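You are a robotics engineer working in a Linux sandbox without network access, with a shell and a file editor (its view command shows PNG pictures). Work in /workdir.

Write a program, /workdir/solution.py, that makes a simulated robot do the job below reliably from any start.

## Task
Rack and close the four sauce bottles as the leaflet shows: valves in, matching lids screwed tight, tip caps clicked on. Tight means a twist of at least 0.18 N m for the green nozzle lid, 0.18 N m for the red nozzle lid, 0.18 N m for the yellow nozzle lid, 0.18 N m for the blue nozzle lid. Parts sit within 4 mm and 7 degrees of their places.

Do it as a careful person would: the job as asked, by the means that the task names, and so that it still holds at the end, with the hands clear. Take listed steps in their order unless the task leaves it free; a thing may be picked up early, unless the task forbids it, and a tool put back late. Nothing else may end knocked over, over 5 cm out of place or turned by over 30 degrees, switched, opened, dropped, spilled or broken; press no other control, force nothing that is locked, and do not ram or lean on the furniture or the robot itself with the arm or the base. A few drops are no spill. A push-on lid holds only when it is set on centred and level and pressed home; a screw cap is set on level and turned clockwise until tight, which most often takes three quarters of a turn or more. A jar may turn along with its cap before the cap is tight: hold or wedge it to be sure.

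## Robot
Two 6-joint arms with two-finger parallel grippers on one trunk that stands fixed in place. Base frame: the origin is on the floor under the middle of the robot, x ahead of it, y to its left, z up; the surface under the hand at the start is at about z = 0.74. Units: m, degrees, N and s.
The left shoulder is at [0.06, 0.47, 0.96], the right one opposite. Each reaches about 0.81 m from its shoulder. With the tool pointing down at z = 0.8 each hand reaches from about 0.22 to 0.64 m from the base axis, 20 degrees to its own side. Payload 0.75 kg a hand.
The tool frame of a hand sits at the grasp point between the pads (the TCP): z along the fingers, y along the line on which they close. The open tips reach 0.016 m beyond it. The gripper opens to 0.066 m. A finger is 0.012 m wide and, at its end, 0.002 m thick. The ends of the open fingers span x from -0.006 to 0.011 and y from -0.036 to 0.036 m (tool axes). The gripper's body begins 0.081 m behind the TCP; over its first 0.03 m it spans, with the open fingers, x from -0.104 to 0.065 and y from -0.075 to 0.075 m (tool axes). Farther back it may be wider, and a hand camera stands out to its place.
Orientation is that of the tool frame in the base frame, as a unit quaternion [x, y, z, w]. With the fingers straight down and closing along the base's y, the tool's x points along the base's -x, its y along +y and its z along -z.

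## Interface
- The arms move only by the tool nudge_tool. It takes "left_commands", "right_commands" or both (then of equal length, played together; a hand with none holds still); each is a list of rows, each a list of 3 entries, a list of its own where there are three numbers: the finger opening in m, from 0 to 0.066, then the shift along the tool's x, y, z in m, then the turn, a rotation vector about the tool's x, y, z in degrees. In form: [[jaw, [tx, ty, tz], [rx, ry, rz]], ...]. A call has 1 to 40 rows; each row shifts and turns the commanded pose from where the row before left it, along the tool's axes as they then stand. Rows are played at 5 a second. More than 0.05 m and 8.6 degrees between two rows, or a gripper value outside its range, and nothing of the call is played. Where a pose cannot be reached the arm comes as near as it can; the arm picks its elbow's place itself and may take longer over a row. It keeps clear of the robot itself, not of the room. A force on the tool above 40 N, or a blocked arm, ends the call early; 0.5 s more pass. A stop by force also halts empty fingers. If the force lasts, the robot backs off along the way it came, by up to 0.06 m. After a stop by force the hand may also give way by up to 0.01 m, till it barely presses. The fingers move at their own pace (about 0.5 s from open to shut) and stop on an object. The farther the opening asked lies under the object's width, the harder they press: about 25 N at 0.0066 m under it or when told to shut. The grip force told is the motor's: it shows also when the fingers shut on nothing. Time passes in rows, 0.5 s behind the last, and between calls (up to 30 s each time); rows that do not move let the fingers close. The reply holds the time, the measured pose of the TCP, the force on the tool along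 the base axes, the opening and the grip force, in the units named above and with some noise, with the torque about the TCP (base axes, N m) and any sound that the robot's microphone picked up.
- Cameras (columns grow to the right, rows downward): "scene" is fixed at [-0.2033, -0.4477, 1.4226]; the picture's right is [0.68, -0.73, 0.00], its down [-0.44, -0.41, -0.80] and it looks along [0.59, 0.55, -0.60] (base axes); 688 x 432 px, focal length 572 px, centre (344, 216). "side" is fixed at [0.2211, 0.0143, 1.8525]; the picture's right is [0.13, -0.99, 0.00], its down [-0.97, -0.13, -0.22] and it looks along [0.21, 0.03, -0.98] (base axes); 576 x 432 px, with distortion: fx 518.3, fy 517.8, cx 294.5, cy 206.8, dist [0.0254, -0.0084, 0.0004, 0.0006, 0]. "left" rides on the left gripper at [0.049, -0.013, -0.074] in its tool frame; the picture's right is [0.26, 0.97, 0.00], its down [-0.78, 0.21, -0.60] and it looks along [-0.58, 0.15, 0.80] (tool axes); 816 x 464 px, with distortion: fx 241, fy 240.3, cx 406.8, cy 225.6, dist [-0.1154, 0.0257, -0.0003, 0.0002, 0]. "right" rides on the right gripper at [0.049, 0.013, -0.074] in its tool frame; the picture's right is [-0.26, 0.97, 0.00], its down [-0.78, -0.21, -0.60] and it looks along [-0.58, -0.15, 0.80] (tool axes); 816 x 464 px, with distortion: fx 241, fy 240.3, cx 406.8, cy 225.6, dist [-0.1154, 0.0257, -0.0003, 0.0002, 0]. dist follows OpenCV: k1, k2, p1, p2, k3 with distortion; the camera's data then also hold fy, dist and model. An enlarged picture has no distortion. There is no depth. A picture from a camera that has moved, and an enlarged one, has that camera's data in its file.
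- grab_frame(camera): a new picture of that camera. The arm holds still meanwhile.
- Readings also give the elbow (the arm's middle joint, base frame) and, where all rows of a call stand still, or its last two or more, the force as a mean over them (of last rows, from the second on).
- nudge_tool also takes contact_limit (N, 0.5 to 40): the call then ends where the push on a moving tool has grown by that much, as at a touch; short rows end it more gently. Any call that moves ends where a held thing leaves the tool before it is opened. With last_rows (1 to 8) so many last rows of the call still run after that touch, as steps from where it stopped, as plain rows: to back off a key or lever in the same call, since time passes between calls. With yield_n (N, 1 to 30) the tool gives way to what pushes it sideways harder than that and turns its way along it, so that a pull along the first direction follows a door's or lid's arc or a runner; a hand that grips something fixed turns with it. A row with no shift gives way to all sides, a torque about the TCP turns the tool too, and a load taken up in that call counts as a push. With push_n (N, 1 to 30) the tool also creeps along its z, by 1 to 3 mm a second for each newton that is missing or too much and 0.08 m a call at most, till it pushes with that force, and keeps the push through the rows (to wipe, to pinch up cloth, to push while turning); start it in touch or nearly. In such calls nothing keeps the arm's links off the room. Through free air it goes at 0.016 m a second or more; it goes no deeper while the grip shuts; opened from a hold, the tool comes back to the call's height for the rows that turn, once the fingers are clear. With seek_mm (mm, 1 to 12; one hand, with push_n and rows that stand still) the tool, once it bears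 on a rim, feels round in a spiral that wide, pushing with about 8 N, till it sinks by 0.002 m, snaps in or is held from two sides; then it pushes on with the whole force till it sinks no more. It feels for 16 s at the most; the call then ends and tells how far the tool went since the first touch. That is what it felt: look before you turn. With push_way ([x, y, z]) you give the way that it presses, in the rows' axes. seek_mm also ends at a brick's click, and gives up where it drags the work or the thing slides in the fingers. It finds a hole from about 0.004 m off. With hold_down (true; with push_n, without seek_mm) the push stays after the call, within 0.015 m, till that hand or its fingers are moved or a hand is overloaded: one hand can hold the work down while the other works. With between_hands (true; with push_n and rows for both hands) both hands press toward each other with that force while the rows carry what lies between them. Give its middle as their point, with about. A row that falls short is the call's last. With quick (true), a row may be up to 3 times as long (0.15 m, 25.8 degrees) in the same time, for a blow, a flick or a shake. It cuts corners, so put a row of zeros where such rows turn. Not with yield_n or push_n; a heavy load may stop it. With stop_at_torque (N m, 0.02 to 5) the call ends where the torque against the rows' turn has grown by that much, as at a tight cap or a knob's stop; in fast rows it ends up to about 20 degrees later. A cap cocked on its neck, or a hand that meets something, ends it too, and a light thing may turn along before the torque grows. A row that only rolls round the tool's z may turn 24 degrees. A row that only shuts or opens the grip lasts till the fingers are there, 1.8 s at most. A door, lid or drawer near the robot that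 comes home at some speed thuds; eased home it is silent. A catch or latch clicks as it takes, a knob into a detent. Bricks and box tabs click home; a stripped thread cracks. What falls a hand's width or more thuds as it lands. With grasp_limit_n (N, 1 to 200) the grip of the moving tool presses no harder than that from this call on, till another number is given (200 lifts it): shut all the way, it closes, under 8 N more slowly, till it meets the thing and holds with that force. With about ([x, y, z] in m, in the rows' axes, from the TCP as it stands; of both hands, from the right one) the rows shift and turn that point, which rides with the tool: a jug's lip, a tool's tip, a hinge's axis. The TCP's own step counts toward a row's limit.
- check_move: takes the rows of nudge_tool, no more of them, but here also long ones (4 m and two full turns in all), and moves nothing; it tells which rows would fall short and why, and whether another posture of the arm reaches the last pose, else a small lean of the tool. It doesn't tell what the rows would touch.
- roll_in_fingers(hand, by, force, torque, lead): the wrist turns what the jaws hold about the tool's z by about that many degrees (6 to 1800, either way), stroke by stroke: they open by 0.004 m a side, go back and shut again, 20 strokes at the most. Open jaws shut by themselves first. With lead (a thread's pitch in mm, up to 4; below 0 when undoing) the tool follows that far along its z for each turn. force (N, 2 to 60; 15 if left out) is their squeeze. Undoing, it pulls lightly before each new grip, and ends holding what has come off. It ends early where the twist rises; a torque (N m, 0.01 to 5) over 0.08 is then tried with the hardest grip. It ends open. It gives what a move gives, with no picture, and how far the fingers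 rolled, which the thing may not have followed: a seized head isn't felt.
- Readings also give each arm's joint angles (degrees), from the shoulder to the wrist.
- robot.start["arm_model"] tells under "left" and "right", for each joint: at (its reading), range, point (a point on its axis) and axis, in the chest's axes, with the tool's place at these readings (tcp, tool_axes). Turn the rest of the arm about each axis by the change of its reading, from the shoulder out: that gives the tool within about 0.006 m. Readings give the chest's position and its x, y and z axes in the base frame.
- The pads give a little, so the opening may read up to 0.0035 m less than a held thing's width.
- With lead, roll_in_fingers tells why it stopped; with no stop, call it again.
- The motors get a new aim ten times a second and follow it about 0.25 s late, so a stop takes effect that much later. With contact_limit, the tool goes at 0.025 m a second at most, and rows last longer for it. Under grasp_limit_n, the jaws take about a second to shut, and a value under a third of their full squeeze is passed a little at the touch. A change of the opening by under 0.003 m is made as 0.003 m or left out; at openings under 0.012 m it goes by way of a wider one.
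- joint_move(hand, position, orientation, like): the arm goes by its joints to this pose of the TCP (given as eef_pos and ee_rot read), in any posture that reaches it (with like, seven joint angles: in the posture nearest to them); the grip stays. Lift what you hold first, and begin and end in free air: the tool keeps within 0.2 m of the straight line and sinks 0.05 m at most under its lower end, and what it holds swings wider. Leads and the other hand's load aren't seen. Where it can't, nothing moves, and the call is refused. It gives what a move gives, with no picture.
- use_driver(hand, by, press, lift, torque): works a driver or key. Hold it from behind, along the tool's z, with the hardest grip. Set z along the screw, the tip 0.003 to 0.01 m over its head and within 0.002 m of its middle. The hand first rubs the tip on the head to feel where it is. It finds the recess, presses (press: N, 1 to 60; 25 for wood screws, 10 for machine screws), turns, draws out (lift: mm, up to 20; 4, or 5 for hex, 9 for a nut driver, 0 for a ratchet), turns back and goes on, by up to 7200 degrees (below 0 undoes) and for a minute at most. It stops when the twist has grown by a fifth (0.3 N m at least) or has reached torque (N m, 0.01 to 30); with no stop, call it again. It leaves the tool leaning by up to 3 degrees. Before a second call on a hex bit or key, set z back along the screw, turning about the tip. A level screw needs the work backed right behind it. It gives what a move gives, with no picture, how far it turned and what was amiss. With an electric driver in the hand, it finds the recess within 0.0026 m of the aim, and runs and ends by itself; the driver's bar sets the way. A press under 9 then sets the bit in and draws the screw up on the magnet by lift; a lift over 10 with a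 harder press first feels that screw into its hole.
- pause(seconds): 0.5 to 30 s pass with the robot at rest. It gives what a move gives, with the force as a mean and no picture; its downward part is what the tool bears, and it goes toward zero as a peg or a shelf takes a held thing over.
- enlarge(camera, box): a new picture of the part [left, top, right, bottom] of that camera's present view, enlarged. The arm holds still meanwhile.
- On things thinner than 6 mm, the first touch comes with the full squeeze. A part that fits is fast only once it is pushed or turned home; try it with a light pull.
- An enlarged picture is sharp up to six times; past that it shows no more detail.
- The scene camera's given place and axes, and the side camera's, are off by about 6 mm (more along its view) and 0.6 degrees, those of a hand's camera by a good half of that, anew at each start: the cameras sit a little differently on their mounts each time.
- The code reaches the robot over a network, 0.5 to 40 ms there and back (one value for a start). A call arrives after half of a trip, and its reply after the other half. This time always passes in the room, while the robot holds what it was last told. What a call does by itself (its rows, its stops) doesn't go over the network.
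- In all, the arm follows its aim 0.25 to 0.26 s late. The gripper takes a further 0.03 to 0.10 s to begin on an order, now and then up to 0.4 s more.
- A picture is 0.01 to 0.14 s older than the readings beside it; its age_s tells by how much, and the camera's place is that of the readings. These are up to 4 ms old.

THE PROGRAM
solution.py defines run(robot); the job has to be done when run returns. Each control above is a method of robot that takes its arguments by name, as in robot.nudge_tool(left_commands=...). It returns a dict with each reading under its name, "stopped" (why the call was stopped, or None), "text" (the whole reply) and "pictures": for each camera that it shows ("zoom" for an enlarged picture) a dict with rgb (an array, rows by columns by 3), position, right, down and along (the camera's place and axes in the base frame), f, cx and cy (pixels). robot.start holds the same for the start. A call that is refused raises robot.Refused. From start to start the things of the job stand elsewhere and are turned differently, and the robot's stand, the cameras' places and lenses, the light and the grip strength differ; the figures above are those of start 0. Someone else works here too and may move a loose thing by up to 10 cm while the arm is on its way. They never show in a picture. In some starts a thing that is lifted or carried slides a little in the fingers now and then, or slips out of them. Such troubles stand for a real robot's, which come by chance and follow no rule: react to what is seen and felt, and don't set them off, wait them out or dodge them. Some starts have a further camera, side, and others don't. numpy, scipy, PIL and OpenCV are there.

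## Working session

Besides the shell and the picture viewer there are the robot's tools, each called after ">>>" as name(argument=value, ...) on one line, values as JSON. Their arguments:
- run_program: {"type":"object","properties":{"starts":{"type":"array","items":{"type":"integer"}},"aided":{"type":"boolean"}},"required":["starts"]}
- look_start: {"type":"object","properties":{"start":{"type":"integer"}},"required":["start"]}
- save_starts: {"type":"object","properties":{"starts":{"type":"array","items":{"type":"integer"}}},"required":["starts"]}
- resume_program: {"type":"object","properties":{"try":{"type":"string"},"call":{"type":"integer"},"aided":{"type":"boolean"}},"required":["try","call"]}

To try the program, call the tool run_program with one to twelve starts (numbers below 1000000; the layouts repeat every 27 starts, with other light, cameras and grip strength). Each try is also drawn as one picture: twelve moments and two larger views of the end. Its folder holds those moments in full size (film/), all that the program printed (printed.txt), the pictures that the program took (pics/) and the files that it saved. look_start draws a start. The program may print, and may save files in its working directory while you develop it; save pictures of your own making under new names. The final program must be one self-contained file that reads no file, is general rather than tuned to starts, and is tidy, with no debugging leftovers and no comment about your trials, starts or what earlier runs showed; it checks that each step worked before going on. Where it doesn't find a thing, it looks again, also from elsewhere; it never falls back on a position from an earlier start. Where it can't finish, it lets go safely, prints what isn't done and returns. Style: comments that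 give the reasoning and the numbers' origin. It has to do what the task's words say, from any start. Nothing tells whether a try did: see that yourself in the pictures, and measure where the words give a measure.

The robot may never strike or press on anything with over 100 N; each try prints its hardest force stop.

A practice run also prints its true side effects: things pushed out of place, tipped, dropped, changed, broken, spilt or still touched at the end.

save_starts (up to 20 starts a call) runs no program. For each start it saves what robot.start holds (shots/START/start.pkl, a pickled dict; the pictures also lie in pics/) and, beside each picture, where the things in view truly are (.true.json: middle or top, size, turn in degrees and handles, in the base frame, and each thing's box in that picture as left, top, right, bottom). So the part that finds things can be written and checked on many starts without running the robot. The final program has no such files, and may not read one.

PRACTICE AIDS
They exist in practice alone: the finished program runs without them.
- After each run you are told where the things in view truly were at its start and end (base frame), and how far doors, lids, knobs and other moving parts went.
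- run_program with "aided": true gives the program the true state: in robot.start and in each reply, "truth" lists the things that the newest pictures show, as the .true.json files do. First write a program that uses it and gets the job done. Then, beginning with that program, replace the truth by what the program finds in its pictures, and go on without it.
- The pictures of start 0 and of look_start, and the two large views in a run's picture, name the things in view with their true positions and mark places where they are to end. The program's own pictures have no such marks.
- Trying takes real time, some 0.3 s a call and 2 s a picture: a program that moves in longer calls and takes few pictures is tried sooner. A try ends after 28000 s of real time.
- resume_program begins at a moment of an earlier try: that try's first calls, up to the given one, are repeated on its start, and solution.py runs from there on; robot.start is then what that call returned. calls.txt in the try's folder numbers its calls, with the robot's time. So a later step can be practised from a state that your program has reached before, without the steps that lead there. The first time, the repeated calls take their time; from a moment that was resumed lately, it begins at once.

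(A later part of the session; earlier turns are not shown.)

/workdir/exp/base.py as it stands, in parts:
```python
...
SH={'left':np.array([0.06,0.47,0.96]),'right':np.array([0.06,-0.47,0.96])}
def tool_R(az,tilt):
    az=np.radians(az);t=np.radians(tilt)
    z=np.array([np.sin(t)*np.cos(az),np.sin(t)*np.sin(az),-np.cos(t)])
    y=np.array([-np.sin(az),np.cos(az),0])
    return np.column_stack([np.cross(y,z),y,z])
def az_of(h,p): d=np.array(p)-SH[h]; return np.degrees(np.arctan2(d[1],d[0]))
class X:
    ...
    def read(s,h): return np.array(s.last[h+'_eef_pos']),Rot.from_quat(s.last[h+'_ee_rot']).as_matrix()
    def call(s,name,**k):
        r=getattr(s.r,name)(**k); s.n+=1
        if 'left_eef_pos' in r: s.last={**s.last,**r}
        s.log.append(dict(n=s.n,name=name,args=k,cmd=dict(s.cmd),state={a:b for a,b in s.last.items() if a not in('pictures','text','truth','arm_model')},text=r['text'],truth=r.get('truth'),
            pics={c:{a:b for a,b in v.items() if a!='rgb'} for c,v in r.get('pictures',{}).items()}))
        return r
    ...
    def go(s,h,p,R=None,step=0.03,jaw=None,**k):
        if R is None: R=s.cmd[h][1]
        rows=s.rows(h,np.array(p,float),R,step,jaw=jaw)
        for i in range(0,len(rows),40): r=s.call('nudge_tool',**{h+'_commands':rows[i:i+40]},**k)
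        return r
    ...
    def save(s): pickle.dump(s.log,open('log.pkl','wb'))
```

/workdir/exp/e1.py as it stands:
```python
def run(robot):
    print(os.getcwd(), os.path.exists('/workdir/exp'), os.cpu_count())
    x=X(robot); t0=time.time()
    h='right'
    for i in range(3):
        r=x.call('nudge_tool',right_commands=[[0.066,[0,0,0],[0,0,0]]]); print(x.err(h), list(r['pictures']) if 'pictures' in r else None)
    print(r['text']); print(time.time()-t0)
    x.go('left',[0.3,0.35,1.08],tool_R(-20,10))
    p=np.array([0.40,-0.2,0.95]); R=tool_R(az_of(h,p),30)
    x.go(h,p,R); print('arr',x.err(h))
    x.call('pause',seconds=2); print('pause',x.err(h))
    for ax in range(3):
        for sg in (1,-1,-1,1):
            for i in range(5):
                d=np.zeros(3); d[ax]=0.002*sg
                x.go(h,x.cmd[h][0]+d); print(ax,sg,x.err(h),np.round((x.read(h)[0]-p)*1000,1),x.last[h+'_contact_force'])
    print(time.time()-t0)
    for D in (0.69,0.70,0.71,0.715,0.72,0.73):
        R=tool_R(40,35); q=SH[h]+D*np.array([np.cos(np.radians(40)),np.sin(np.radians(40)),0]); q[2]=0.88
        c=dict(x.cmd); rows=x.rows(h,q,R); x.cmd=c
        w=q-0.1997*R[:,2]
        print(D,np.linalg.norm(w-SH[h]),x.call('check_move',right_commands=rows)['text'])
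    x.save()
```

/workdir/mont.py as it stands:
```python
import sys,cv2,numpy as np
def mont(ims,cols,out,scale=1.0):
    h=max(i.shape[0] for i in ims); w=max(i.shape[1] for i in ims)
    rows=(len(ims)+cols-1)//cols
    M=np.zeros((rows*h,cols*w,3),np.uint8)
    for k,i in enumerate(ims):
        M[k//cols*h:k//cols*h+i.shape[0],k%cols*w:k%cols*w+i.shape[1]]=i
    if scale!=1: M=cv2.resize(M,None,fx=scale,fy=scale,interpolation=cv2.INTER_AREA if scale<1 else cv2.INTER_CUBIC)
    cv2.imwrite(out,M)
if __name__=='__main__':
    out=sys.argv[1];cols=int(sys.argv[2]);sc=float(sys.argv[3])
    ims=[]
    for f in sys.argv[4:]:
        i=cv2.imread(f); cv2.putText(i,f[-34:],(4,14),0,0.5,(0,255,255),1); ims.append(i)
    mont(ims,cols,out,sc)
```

>>> run_program(starts=[0], aided=true)

```text
start 0: the program ran to its end; ended at 54 s after 72 calls; force stops 0; side effects: none; picture: runs/004_start0/film.png
truly, at the start (base frame, m): black bottle plate middle [0.417, 0.021, 0.745], turned -90.0 degrees; mint sauce bottle middle [0.587, 0.31, 0.807], turned -117.0 degrees; drip valve middle [0.318, 0.231, 0.751], turned -141.0 degrees; red wine jus bottle middle [0.341, 0.347, 0.807], turned 67.0 degrees; drip valve middle [0.77, 0.408, 0.751], turned 109.0 degrees; mustard bottle middle [0.673, 0.344, 0.807], turned 174.0 degrees; drip valve middle [0.338, -0.148, 0.751], turned -113.0 degrees; aioli bottle middle [0.505, 0.334, 0.807], turned 2.0 degrees; drip valve middle [0.463, -0.312, 0.751], turned 29.0 degrees; green nozzle lid middle [0.562, -0.286, 0.767], turned -78.0 degrees; green tip cap middle [0.348, -0.292, 0.75], turned 124.0 degrees; red nozzle lid middle [0.69, -0.274, 0.767], turned 0.0 degrees; red tip cap middle [0.402,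 -0.295, 0.75], turned -111.0 degrees; yellow nozzle lid middle [0.409, -0.238, 0.767], turned -99.0 degrees; yellow tip cap middle [0.497, -0.229, 0.75], turned -113.0 degrees; blue nozzle lid middle [0.607, -0.211, 0.767], turned -100.0 degrees
truly, at the end (base frame, m): black bottle plate middle [0.417, 0.021, 0.745], turned -90.0 degrees; mint sauce bottle middle [0.587, 0.31, 0.807], turned -117.0 degrees; drip valve middle [0.318, 0.231, 0.751], turned -141.0 degrees; red wine jus bottle middle [0.341, 0.347, 0.807], turned 67.0 degrees; drip valve middle [0.77, 0.408, 0.751], turned 109.0 degrees; mustard bottle middle [0.673, 0.344, 0.807], turned 174.0 degrees; drip valve middle [0.338, -0.148, 0.751], turned -113.0 degrees; aioli bottle middle [0.505, 0.334, 0.807], turned 2.0 degrees; drip valve middle [0.463, -0.312, 0.751], turned 29.0 degrees; green nozzle lid middle [0.562, -0.286, 0.767], turned -78.0 degrees; green tip cap middle [0.348, -0.292, 0.75], turned 124.0 degrees; red nozzle lid middle [0.69, -0.274, 0.767], turned 0.0 degrees; red tip cap middle [0.402, -0.295, 0.75], turned -111.0 degrees; yellow nozzle lid middle [0.409, -0.238, 0.767], turned -99.0 degrees; yellow tip cap middle [0.497, -0.229, 0.75], turned -113.0 degrees; blue nozzle lid middle [0.607, -0.211, 0.767], turned -100.0 degrees
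0.2] [-2.8, -2.7, -4.0]
2 1 (array([-0.3, -3. , -4.6]), array([-0.32,  0.35, -0.32])) [-0.3 -3.   1.4] [-2.4, -3.2, -4.7]
2 1 (array([-0.4, -3.1, -6.2]), array([-0.46,  0.42, -0.34])) [-0.4 -3.1  1.8] [-1.2, -2.6, -3.6]
2 1 (array([-1.2, -2.4, -7.9]), array([-0.56,  0.61, -0.21])) [-1.2 -2.4  2.1] [-0.2, -1.4, -5.7]
2 -1 (array([-1.1, -2.3, -5.6]), array([-0.56,  0.61, -0.21])) [-1.1 -2.3  2.4] [-1.3, -3.1, -2.9]
2 -1 (array([-0.2, -1.6, -2.4]), array([-0.3 ,  0.21, -0.19])) [-0.2 -1.6  3.6] [0.3, 0.6, -1.2]
2 -1 (array([ 0.3, -1.1,  0. ]), array([-0.12,  0.03, -0.18])) [ 0.3 -1.1  4. ] [-0.2, -0.2, 1.1]
2 -1 (array([ 1.5, -0.3,  2.6]), array([ 0.13, -0.26, -0.25])) [ 1.5 -0.3  4.6] [2.1, 0.6, 2.8]
2 -1 (array([2. , 0.2, 4.6]), array([ 0.35, -0.57, -0.21])) [2.  0.2 4.6] [0.9, 0.6, 4.6]
2 -1 (array([1.9, 0. , 4.6]), array([ 0.35, -0.57, -0.21])) [1.9 0.  2.6] [1.6, 0.5, 4.3]
2 -1 (array([ 1.7, -0.3,  4.6]), array([ 0.35, -0.57, -0.21])) [ 1.7 -0.3  0.6] [1.1, 0.0, 4.5]
2 -1 (array([2. , 0.4, 4.5]), array([ 0.32, -0.46, -0.2 ])) [ 2.   0.4 -1.5] [-0.1, 1.1, 5.1]
2 -1 (array([ 1.4, -0.3,  4.9]), array([ 0.32, -0.46, -0.2 ])) [ 1.4 -0.3 -3.1] [1.2, 0.4, 4.0]
2 -1 (array([1.8, 0.2, 5.5]), array([ 0.32, -0.46, -0.2 ])) [ 1.8  0.2 -4.5] [0.9, 0.0, 4.6]
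2 1 (array([1.7, 0.1, 3.3]), array([ 0.32, -0.46, -0.2 ])) [ 1.7  0.1 -4.7] [1.5, 0.2, 1.4]
2 1 (array([ 1. , -0.5,  0.7]), array([ 0.13, -0.26, -0.25])) [ 1.  -0.5 -5.3] [-0.7, -1.6, -0.3]
2 1 (array([ 0.3, -1. , -1.7]), array([-0.1 , -0.11, -0.05])) [ 0.3 -1.  -5.7] [0.0, 1.1, -1.8]
2 1 (array([-0.6, -2. , -4.6]), array([-0.36,  0.3 , -0.07])) [-0.6 -2.  -6.6] [-0.5, -0.7, -3.7]
2 1 (array([-1. , -2.3, -6.6]), array([-0.56,  0.61, -0.21])) [-1.  -2.3 -6.6] [-0.8, -1.6, -5.5]
29.793865442276
0.69 0.5814954067683069 every row is in reach
0.7 0.591393307204142 every row is in reach
0.71 0.6012945863044723 every row is in reach
0.715 0.6062464411241303 every row is in reach
0.72 0.6111990798686467 right hand would fall short: row 10 (row 10: joint 2 at its end (1 is at the shoulder); short by 0.008 m and 0.0 degrees; no clear posture reaches the last pose from here; it does with the tool turned by [19.0, -23.0, 0.0] degrees about the base axes)
0.73 0.6211066341180832 right hand would fall short: row 11 (row 11: joint 2 at its end (1 is at the shoulder); short by 0.019 m and 0.0 degrees; no clear posture reaches the last pose from here; it does with the tool turned by [19.0, -23.0, 0.0] degrees about the base axes)
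```

```bash
cd /workdir; d=$(ls -d runs/* | tail -1); cat $d/printed.txt | sed 's/array//g'; ls $d $d/pics
```

```text
/workdir/runs/004_start0 True 2
(([ 0.2, -0.3,  0. ]), ([-0.  , -0.12, -0.11])) []
(([ 0.2, -0.3,  0. ]), ([-0.  , -0.12, -0.11])) []
(([ 0.2, -0.3,  0. ]), ([-0.  , -0.12, -0.11])) []
clock: 2.2
left_eef_pos: [0.2824, 0.0545, 1.0403]
left_ee_rot: [0.001, 1.0, 0.007, -0.006]
left_contact_force: [-2.0, 2.9, -2.4]
left_mean force: [-1.29, 2.24, -1.69]
left_moment: [-0.16, -0.14, 0.01]
left_width: 0.066
left_gripper_force: 0.0
left_joint angles: [61.7, 24.0, 0.0, 60.3, 0.3, 96.8, 61.5]
left_elbow: [0.1441, 0.315, 1.2101]
right_eef_pos: [0.4038, -0.309, 1.0086]
right_ee_rot: [0.0, 1.0, -0.004, -0.006]
right_contact_force: [0.9, -0.5, 1.1]
right_mean force: [0.25, 0.11, 0.31]
right_moment: [0.05, 0.1, -0.01]
right_width: 0.066
right_gripper_force: 0.1
right_joint angles: [25.2, 5.1, 0.0, 93.5, -0.1, 82.3, 25.1]
right_elbow: [0.138, -0.433, 1.253]
right joints allow a turn about the tool's z of: [150.0, -200.0]
chest position: [-0.0, -0.0002, 0.9598]
chest axes: [[1.0, 0.0, 0.0], [0.0, 1.0, 0.0], [0.0, 0.0, 1.0]]
1.7875094413757324
arr (([ 1.6, -2.3, -0.5]), ([-0.3 , -0.03, -0.34]))
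pause (([ 1.7, -1.5, -0.7]), ([-0.19, -0.11, -0.22]))
0 1 (([-0.5, -1.4, -0.7]), ([-0.08, -0.1 , -0.15])) [ 1.5 -1.4 -0.7] [-0.8, 0.8, 1.3]
0 1 (([-2.6, -1.1, -0.6]), ([-0.1 , -0.11, -0.05])) [ 1.4 -1.1 -0.6] [-6.2, -3.7, -1.1]
0 1 (([-2.6, -1. , -0.5]), ([-0.13, -0.12,  0.06])) [ 3.4 -1.  -0.5] [-7.2, -4.0, -0.6]
0 1 (([-2.5, -1. ,  0.1]), ([-0.13, -0.12,  0.06])) [ 5.5 -1.   0.1] [-6.1, -3.9, -1.6]
0 1 (([-2.7, -0.5, -0.1]), ([-0.13, -0.12,  0.06])) [ 7.3 -0.5 -0.1] [-7.3, -4.3, -2.0]
0 -1 (([-0.6, -0.6, -0.1]), ([ 0.03, -0.06, -0.12])) [ 7.4 -0.6 -0.1] [-0.3, -0.9, 0.2]
0 -1 (([ 1. , -0.1, -0.1]), ([-0.04, -0.2 , -0.16])) [ 7.  -0.1 -0.1] [2.7, 1.3, 1.0]
0 -1 (([ 2. ,  0.6, -0.6]), ([-0.08, -0.07, -0.19])) [ 6.   0.6 -0.6] [6.6, 3.6, 1.8]
0 -1 (([ 2.4,  0. , -2.7]), ([-0.17,  0.25, -0.26])) [ 4.4  0.  -2.7] [7.3, 4.1, 0.3]
0 -1 (([ 2.5, -0.2, -4.5]), ([-0.42,  0.31, -0.35])) [ 2.5 -0.2 -4.5] [8.3, 6.6, -1.1]
0 -1 (([ 2. , -0.2, -5.2]), ([-0.38,  0.44, -0.2 ])) [ 0.  -0.2 -5.2] [8.2, 6.4, -0.7]
0 -1 (([ 2.3, -0.8, -4.1]), ([-0.34,  0.34, -0.21])) [-1.7 -0.8 -4.1] [7.9, 5.3, -1.0]
0 -1 (([ 1.8, -0.8, -4.7]), ([-0.49,  0.41, -0.23])) [-4.2 -0.8 -4.7] [9.1, 6.3, -0.6]
0 -1 (([ 2.8, -0.8, -4.3]), ([-0.34,  0.34, -0.21])) [-5.2 -0.8 -4.3] [9.2, 5.4, -1.1]
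0 -1 (([ 2.3, -0.8, -4.3]), ([-0.34,  0.34, -0.21])) [-7.7 -0.8 -4.3] [8.1, 5.9, -0.9]
0 1 (([ 0.2, -0.8, -4.3]), ([-0.36,  0.3 , -0.07])) [-7.8 -0.8 -4.3] [3.4, 3.4, -3.1]
0 1 (([-1.9, -0.6, -4.1]), ([-0.5 ,  0.25,  0.  ])) [-7.9 -0.6 -4.1] [1.0, 2.0, -1.6]
0 1 (([-2.8, -1.4, -3.6]), ([-0.37,  0.15,  0.16])) [-6.8 -1.4 -3.6] [-3.5, -3.1, -2.3]
0 1 (([-2.5, -1.5, -1.6]), ([-0.2 , -0.02,  0.17])) [-4.5 -1.5 -1.6] [-6.6, -3.0, -0.6]
0 1 (([-3.4, -1. , -0.8]), ([-0.16, -0.13,  0.16])) [-3.4 -1.  -0.8] [-6.5, -4.5, -1.5]
1 1 (([-2.5, -2.6, -0.4]), ([-0.13, -0.12,  0.06])) [-2.5 -0.6 -0.4] [-6.2, -4.5, -1.1]
1 1 (([-1.4, -3.8, -0.1]), ([-0.01, -0.19, -0.27])) [-1.4  0.2 -0.1] [-7.6, -5.8, -1.8]
1 1 (([-1.3, -2.9,  0.8]), ([-0.01, -0.19, -0.27])) [-1.3  3.1  0.8] [-5.7, -6.1, -2.7]
1 1 (([-1.2, -3.6, -0.4]), ([-0.08, -0.07, -0.19])) [-1.2  4.4 -0.4] [-5.6, -5.7, -1.4]
1 1 (([-0.6, -3.1,  0.3]), ([-0.04, -0.2 , -0.16])) [-0.6  6.9  0.3] [-5.5, -5.5, -2.0]
1 -1 (([-0.5, -1. ,  0.4]), ([-0.04, -0.2 , -0.16])) [-0.5  7.   0.4] [-3.2, -1.9, 0.1]
1 -1 (([-0.5,  1.1,  0.4]), ([-0.07, -0.21, -0.06])) [-0.5  7.1  0.4] [1.2, 1.6, 0.7]
1 -1 (([0.6, 1.6, 0.2]), ([-0.16, -0.13,  0.16])) [0.6 5.6 0.2] [4.5, 4.1, 1.0]
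1 -1 (([ 0.9,  0.8, -1.4]), ([-0.23,  0.08,  0.18])) [ 0.9  2.8 -1.4] [5.4, 5.2, 0.9]
1 -1 (([ 1.1,  0.5, -3.2]), ([-0.35,  0.19,  0.02])) [ 1.1  0.5 -3.2] [7.1, 5.4, -0.1]
1 -1 (([ 1.2,  1.6, -3.7]), ([-0.39,  0.29,  0.03])) [ 1.2 -0.4 -3.7] [7.2, 6.4, 0.4]
1 -1 (([ 1.1,  1.3, -5. ]), ([-0.56,  0.35,  0.12])) [ 1.1 -2.7 -5. ] [7.6, 7.3, -0.7]
1 -1 (([ 0.1,  2. , -4.4]), ([-0.56,  0.35,  0.12])) [ 0.1 -4.  -4.4] [7.9, 6.3, -0.3]
1 -1 (([ 0.9,  0.8, -4.9]), ([-0.56,  0.35,  0.12])) [ 0.9 -7.2 -4.9] [8.7, 6.6, -0.4]
1 -1 (([ 1.2,  0.5, -4. ]), ([-0.39,  0.29,  0.03])) [ 1.2 -9.5 -4. ] [7.7, 6.4, -0.4]
1 1 (([ 1.3, -1.8, -4. ]), ([-0.32,  0.35, -0.32])) [ 1.3 -9.8 -4. ] [4.5, 2.7, -1.3]
1 1 (([-0.3, -2. , -4. ]), ([-0.34,  0.34, -0.21])) [-0.3 -8.  -4. ] [1.8, 0.8, -2.0]
1 1 (([-0.7, -2.9, -3.9]), ([-0.3 ,  0.21, -0.19])) [-0.7 -6.9 -3.9] [-1.7, -2.3, -2.0]
1 1 (([-1.2, -3.4, -3.4]), ([-0.26,  0.1 , -0.2 ])) [-1.2 -5.4 -3.4] [-3.3, -3.1, -2.6]
1 1 (([-0.7, -3.5, -1.2]), ([-0.12,  0.03, -0.18])) [-0.7 -3.5 -1.2] [-5.9, -5.2, -1.1]
2 1 (([-0.9, -3.7, -3.1]), ([-0.28,  0.24, -0.33])) [-0.9 -3.7 -1.1] [-3.9, -3.7, -2.6]
2 1 (([-0.8, -3.7, -4.2]), ([-0.32,  0.35, -0.32])) [-0.8 -3.7 -0.2] [-2.8, -2.7, -4.0]
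2 1 (([-0.3, -3. , -4.6]), ([-0.32,  0.35, -0.32])) [-0.3 -3.   1.4] [-2.4, -3.2, -4.7]
2 1 (([-0.4, -3.1, -6.2]), ([-0.46,  0.42, -0.34])) [-0.4 -3.1  1.8] [-1.2, -2.6, -3.6]
2 1 (([-1.2, -2.4, -7.9]), ([-0.56,  0.61, -0.21])) [-1.2 -2.4  2.1] [-0.2, -1.4, -5.7]
2 -1 (([-1.1, -2.3, -5.6]), ([-0.56,  0.61, -0.21])) [-1.1 -2.3  2.4] [-1.3, -3.1, -2.9]
2 -1 (([-0.2, -1.6, -2.4]), ([-0.3 ,  0.21, -0.19])) [-0.2 -1.6  3.6] [0.3, 0.6, -1.2]
2 -1 (([ 0.3, -1.1,  0. ]), ([-0.12,  0.03, -0.18])) [ 0.3 -1.1  4. ] [-0.2, -0.2, 1.1]
2 -1 (([ 1.5, -0.3,  2.6]), ([ 0.13, -0.26, -0.25])) [ 1.5 -0.3  4.6] [2.1, 0.6, 2.8]
2 -1 (([2. , 0.2, 4.6]), ([ 0.35, -0.57, -0.21])) [2.  0.2 4.6] [0.9, 0.6, 4.6]
2 -1 (([1.9, 0. , 4.6]), ([ 0.35, -0.57, -0.21])) [1.9 0.  2.6] [1.6, 0.5, 4.3]
2 -1 (([ 1.7, -0.3,  4.6]), ([ 0.35, -0.57, -0.21])) [ 1.7 -0.3  0.6] [1.1, 0.0, 4.5]
2 -1 (([2. , 0.4, 4.5]), ([ 0.32, -0.46, -0.2 ])) [ 2.   0.4 -1.5] [-0.1, 1.1, 5.1]
2 -1 (([ 1.4, -0.3,  4.9]), ([ 0.32, -0.46, -0.2 ])) [ 1.4 -0.3 -3.1] [1.2, 0.4, 4.0]
2 -1 (([1.8, 0.2, 5.5]), ([ 0.32, -0.46, -0.2 ])) [ 1.8  0.2 -4.5] [0.9, 0.0, 4.6]
2 1 (([1.7, 0.1, 3.3]), ([ 0.32, -0.46, -0.2 ])) [ 1.7  0.1 -4.7] [1.5, 0.2, 1.4]
2 1 (([ 1. , -0.5,  0.7]), ([ 0.13, -0.26, -0.25])) [ 1.  -0.5 -5.3] [-0.7, -1.6, -0.3]
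2 1 (([ 0.3, -1. , -1.7]), ([-0.1 , -0.11, -0.05])) [ 0.3 -1.  -5.7] [0.0, 1.1, -1.8]
2 1 (([-0.6, -2. , -4.6]), ([-0.36,  0.3 , -0.07])) [-0.6 -2.  -6.6] [-0.5, -0.7, -3.7]
2 1 (([-1. , -2.3, -6.6]), ([-0.56,  0.61, -0.21])) [-1.  -2.3 -6.6] [-0.8, -1.6, -5.5]
29.793865442276
0.69 0.5814954067683069 every row is in reach
0.7 0.591393307204142 every row is in reach
0.71 0.6012945863044723 every row is in reach
0.715 0.6062464411241303 every row is in reach
0.72 0.6111990798686467 right hand would fall short: row 10 (row 10: joint 2 at its end (1 is at the shoulder); short by 0.008 m and 0.0 degrees; no clear posture reaches the last pose from here; it does with the tool turned by [19.0, -23.0, 0.0] degrees about the base axes)
0.73 0.6211066341180832 right hand would fall short: row 11 (row 11: joint 2 at its end (1 is at the shoulder); short by 0.019 m and 0.0 degrees; no clear posture reaches the last pose from here; it does with the tool turned by [19.0, -23.0, 0.0] degrees about the base axes)
runs/004_start0:
calls.txt
film
film.png
log.pkl
pics
printed.txt
solution.py

runs/004_start0/pics:
000_left.json
000_left.png
000_right.json
000_right.png
000_scene.json
000_scene.png
000_side.json
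000_side.png
```

```bash
cd /workdir; cat >> exp/base.py <<'E'
def project(c,P):
    d=np.atleast_2d(P)-c['position']; z=d@c['along']; u=d@c['right']/z; v=d@c['down']/z
    if 'dist' in c:
        k1,k2,p1,p2,k3=c['dist']; r2=u*u+v*v; g=1+k1*r2+k2*r2*r2+k3*r2**3
        u,v=u*g+2*p1*u*v+p2*(r2+2*u*u),v*g+p1*(r2+2*v*v)+2*p2*u*v
    return np.stack([c['cx']+c['f']*u,c['cy']+c.get('fy',c['f'])*v],1)
def handcam(x,h):
    s=x.r.start; c=s['pictures'][h]; p0=np.array(s[h+'_eef_pos']); R0=Rot.from_quat(s[h+'_ee_rot']).as_matrix()
    p,R=x.read(h); D=R@R0.T
    return {**c,'position':p+D@(c['position']-p0),**{k:D@c[k] for k in('right','down','along')}}
def zoom(x,cam,P,rad):
    c=handcam(x,cam) if cam in SH else x.r.start['pictures'][cam]
    H,W=c['rgb'].shape[:2]
    uv=project(c,np.array(P)+rad*np.vstack([np.eye(3),-np.eye(3)]))
    lo=np.maximum(uv.min(0),0); hi=np.minimum(uv.max(0),[W,H])
    try: return x.call('enlarge',camera=cam,box=[int(lo[0]),int(lo[1]),int(hi[0]),int(hi[1])])
    except x.r.Refused as e: print(e)
E
cat > exp/e2.py <<'E'
def run(robot):
    x=X(robot)
    x.go('left',[0.25,0.55,1.12],tool_R(0,0)); x.go('right',[0.25,-0.55,1.12],tool_R(0,0))
    x.call('grab_frame',camera='scene'); x.call('grab_frame',camera='side')
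    for cam in ('scene','side'):
        zoom(x,cam,[0.47,0.02,0.75],0.17)
        for y in (0.15,0.02,-0.12): zoom(x,cam,[0.48,y,0.76],0.1)
    h='right'
    # gripper outline, seen by the scene camera along tool x and y
    cp=robot.start['pictures']['scene']['position']; p=np.array([0.40,-0.10,0.95]); d=p+[0,0,0.08]-cp; a=np.degrees(np.arctan2(d[1],d[0])); el=np.degrees(np.arcsin(-d[2]/np.linalg.norm(d)))
    x.go(h,p,tool_R(a,-el)); zoom(x,'scene',p-0.08*x.read(h)[1][:,2],0.12)
    x.go(h,p,tool_R(a,-el)@Rot.from_euler('z',90,degrees=True).as_matrix()); zoom(x,'scene',p-0.08*x.read(h)[1][:,2],0.12)
    x.go(h,p,tool_R(a,-el),jaw=0.016); zoom(x,'scene',p-0.03*x.read(h)[1][:,2],0.05)
    x.call('grab_frame',camera=h)
    x.go(h,p,tool_R(a,0),jaw=0.066)
    for P,rad,dz,back in (([0.338,-0.148,0.751],0.03,0.035,0.0),([0.348,-0.292,0.75],0.02,0.035,0.0),([0.409,-0.238,0.767],0.04,0.05,0.0),([0.53,-0.14,0.78],0.045,0.05,0.02)):
        P=np.array(P); az=az_of(h,P); u=np.array([np.cos(np.radians(az)),np.sin(np.radians(az)),0])
        for tilt,e in ((10,0.05),(35,0.0)):
            q=P+[0,0,dz+e]-back*u
            x.go(h,q+[0,0,0.05],tool_R(az,tilt)); x.go(h,q); x.call('grab_frame',camera=h); zoom(x,h,P,rad)
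        x.go(h,q+[0,0,0.06])
    x.go('right',[0.25,-0.55,1.12],tool_R(0,0))
    h='left'; P=np.array([0.341,0.347,0.807])
    for az,tilt,q in ((-25,20,[0.33,0.35,0.93]),(-25,35,[0.32,0.355,0.92])):
        x.go(h,q,tool_R(az,tilt)); x.call('grab_frame',camera=h); zoom(x,h,P+[0,0,0.05],0.04)
    x.go(h,[0.32,0.355,1.0])
    x.save()
E
cat exp/base.py exp/e2.py > solution.py
```

```text
(no output)
```

>>> run_program(starts=[0])

```text
start 0: the program ran to its end; ended at 52 s after 64 calls; force stops 0; side effects: none; picture: runs/005_start0/film.png
truly, at the start (base frame, m): black bottle plate middle [0.417, 0.021, 0.745], turned -90.0 degrees; mint sauce bottle middle [0.587, 0.31, 0.807], turned -117.0 degrees; drip valve middle [0.318, 0.231, 0.751], turned -141.0 degrees; red wine jus bottle middle [0.341, 0.347, 0.807], turned 67.0 degrees; drip valve middle [0.77, 0.408, 0.751], turned 109.0 degrees; mustard bottle middle [0.673, 0.344, 0.807], turned 174.0 degrees; drip valve middle [0.338, -0.148, 0.751], turned -113.0 degrees; aioli bottle middle [0.505, 0.334, 0.807], turned 2.0 degrees; drip valve middle [0.463, -0.312, 0.751], turned 29.0 degrees; green nozzle lid middle [0.562, -0.286, 0.767], turned -78.0 degrees; green tip cap middle [0.348, -0.292, 0.75], turned 124.0 degrees; red nozzle lid middle [0.69, -0.274, 0.767], turned 0.0 degrees; red tip cap middle [0.402, -0.295, 0.75], turned -111.0 degrees; yellow nozzle lid middle [0.409, -0.238, 0.767], turned -99.0 degrees; yellow tip cap middle [0.497, -0.229, 0.75], turned -113.0 degrees; blue nozzle lid middle [0.607, -0.211, 0.767], turned -100.0 degrees
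truly, at the end (base frame, m): black bottle plate middle [0.417, 0.021, 0.745], turned -90.0 degrees; mint sauce bottle middle [0.587, 0.31, 0.807], turned -117.0 degrees; drip valve middle [0.318, 0.231, 0.751], turned -141.0 degrees; red wine jus bottle middle [0.341, 0.347, 0.807], turned 67.0 degrees; drip valve middle [0.77, 0.408, 0.751], turned 109.0 degrees; mustard bottle middle [0.673, 0.344, 0.807], turned 174.0 degrees; drip valve middle [0.338, -0.148, 0.751], turned -113.0 degrees; aioli bottle middle [0.505, 0.334, 0.807], turned 2.0 degrees; drip valve middle [0.463, -0.312, 0.751], turned 29.0 degrees; green nozzle lid middle [0.562, -0.286, 0.767], turned -78.0 degrees; green tip cap middle [0.348, -0.292, 0.75], turned 124.0 degrees; red nozzle lid middle [0.69, -0.274, 0.767], turned 0.0 degrees; red tip cap middle [0.402, -0.295, 0.75], turned -111.0 degrees; yellow nozzle lid middle [0.409, -0.238, 0.767], turned -99.0 degrees; yellow tip cap middle [0.497, -0.229, 0.75], turned -113.0 degrees; blue nozzle lid middle [0.607, -0.211, 0.767], turned -100.0 degrees
```

```bash
cd /workdir; d=$(ls -d runs/* | tail -1); ls $d/pics/*.png | xargs -n1 basename | tr '\n' ' '; python3 mont.py v/a.png 2 1 $(ls $d/pics/*.png | sed -n 15,18p)
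```

```text
000_left.png 000_right.png 000_scene.png 000_side.png 004_scene.png 005_side.png 006_zoom.png 007_zoom.png 008_zoom.png 009_zoom.png 010_zoom.png 011_zoom.png 012_zoom.png 013_zoom.png 015_zoom.png 018_zoom.png 020_zoom.png 021_right.png 026_right.png 027_zoom.png 030_right.png 031_zoom.png 036_right.png 037_zoom.png 040_right.png 041_zoom.png 046_right.png 047_zoom.png 050_right.png 051_zoom.png 056_right.png 057_zoom.png 060_right.png 061_zoom.png 066_left.png 067_zoom.png 069_left.png 070_zoom.png 
```

View /workdir/v/a.png

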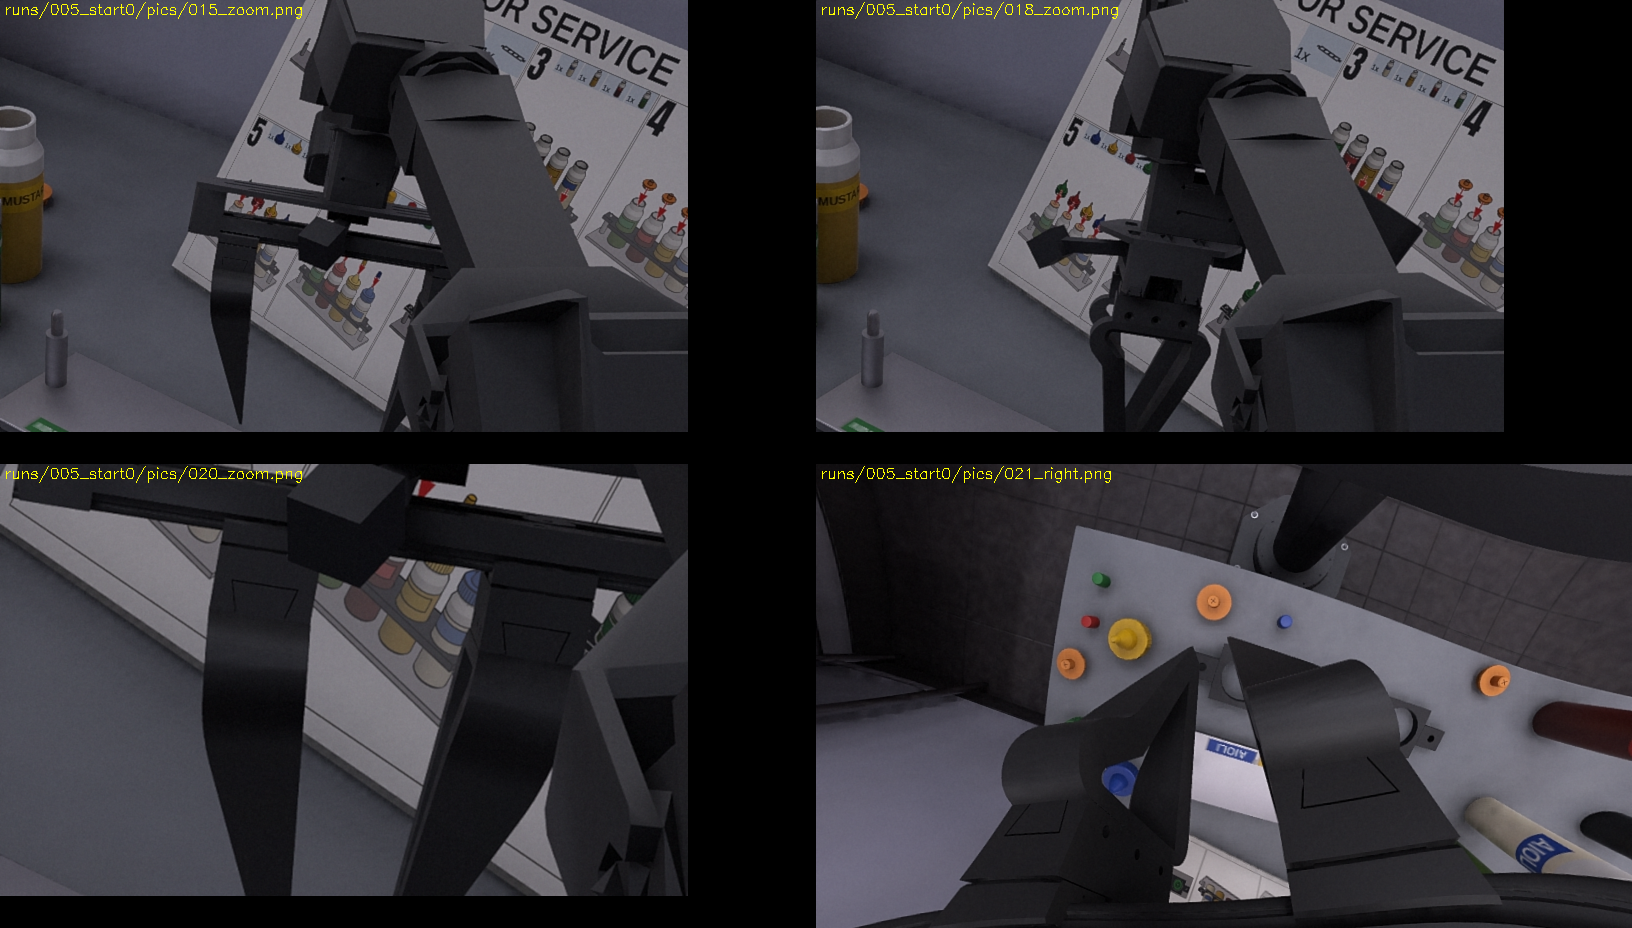

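```bash
cd /workdir; d=runs/005_start0; python3 mont.py v/a.png 3 0.8 $d/pics/{030_right,031_zoom,041_zoom,050_right,051_zoom,061_zoom,069_left,070_zoom,067_zoom}.png
```

```text
(no output)
```

View /workdir/v/a.png

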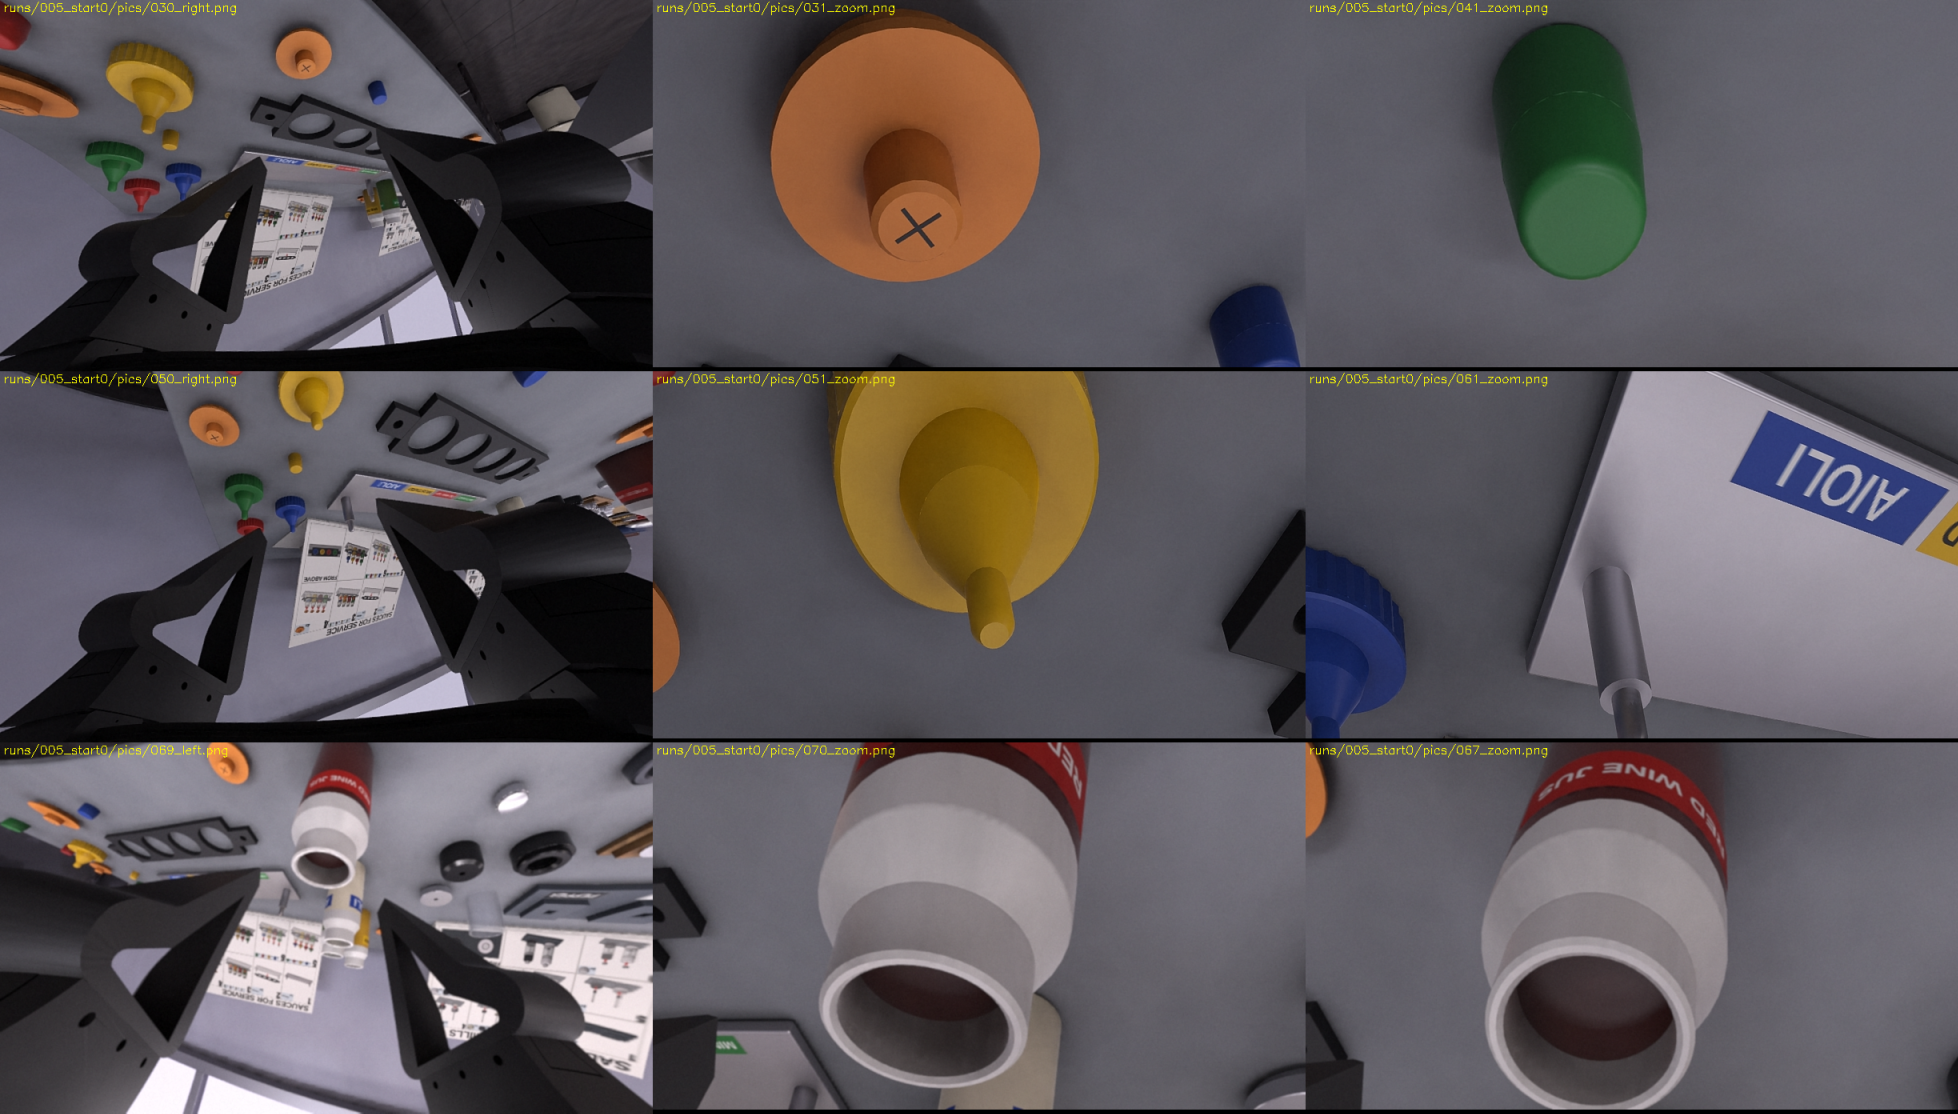

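```bash
cd /workdir; cat > dev.py <<'E'
import json,glob,pickle,cv2,numpy as np
from mont import mont
np.set_printoptions(suppress=True,precision=4,linewidth=170)
def loadpic(f):
    c=json.load(open(f.replace('.png','.json')))
    c={k:(np.array(v,float) if isinstance(v,list) else v) for k,v in c.items()}
    c['rgb']=cv2.imread(f)[:,:,::-1].copy(); return c
def truth(s):
    T={}
    for f in glob.glob(f'/workdir/shots/{s%27}/pics/*.true.json'):
        for t in json.load(open(f))['things']: T[(t['name'],tuple(t['centre']))]=t
    return list(T.values())
def ortho(c,z,x0,x1,y0,y1,res):
    import sys; sys.path.insert(0,'/workdir/exp'); from base import project
    X,Y=np.meshgrid(np.arange(x1,x0,-res),np.arange(y1,y0,-res),indexing='ij')
    uv=project(c,np.stack([X.ravel(),Y.ravel(),np.full(X.size,z)],1)).astype(np.float32).reshape(*X.shape,2)
    return cv2.remap(c['rgb'][:,:,::-1].copy(),uv[...,0],uv[...,1],cv2.INTER_LINEAR)
E
python3 - <<'E'
from dev import *
c=loadpic('runs/005_start0/pics/010_zoom.png')
o=ortho(c,0.749,0.36,0.61,-0.18,0.22,0.00025)
o=cv2.convertScaleAbs(o,alpha=1.3)
for x in np.arange(0.36,0.61,0.02):
    r=int((0.61-x)/0.00025); cv2.line(o,(0,r),(20,r),(0,255,255)); cv2.putText(o,f'{x:.2f}',(22,r+4),0,0.45,(0,255,255))
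for y in np.arange(-0.18,0.22,0.02):
    r=int((0.22-y)/0.00025); cv2.line(o,(r,0),(r,20),(0,255,255)); cv2.putText(o,f'{y:.2f}',(r-16,34),0,0.45,(0,255,255))
cv2.imwrite('v/a.png',o)
E
```

```text
(no output)
```

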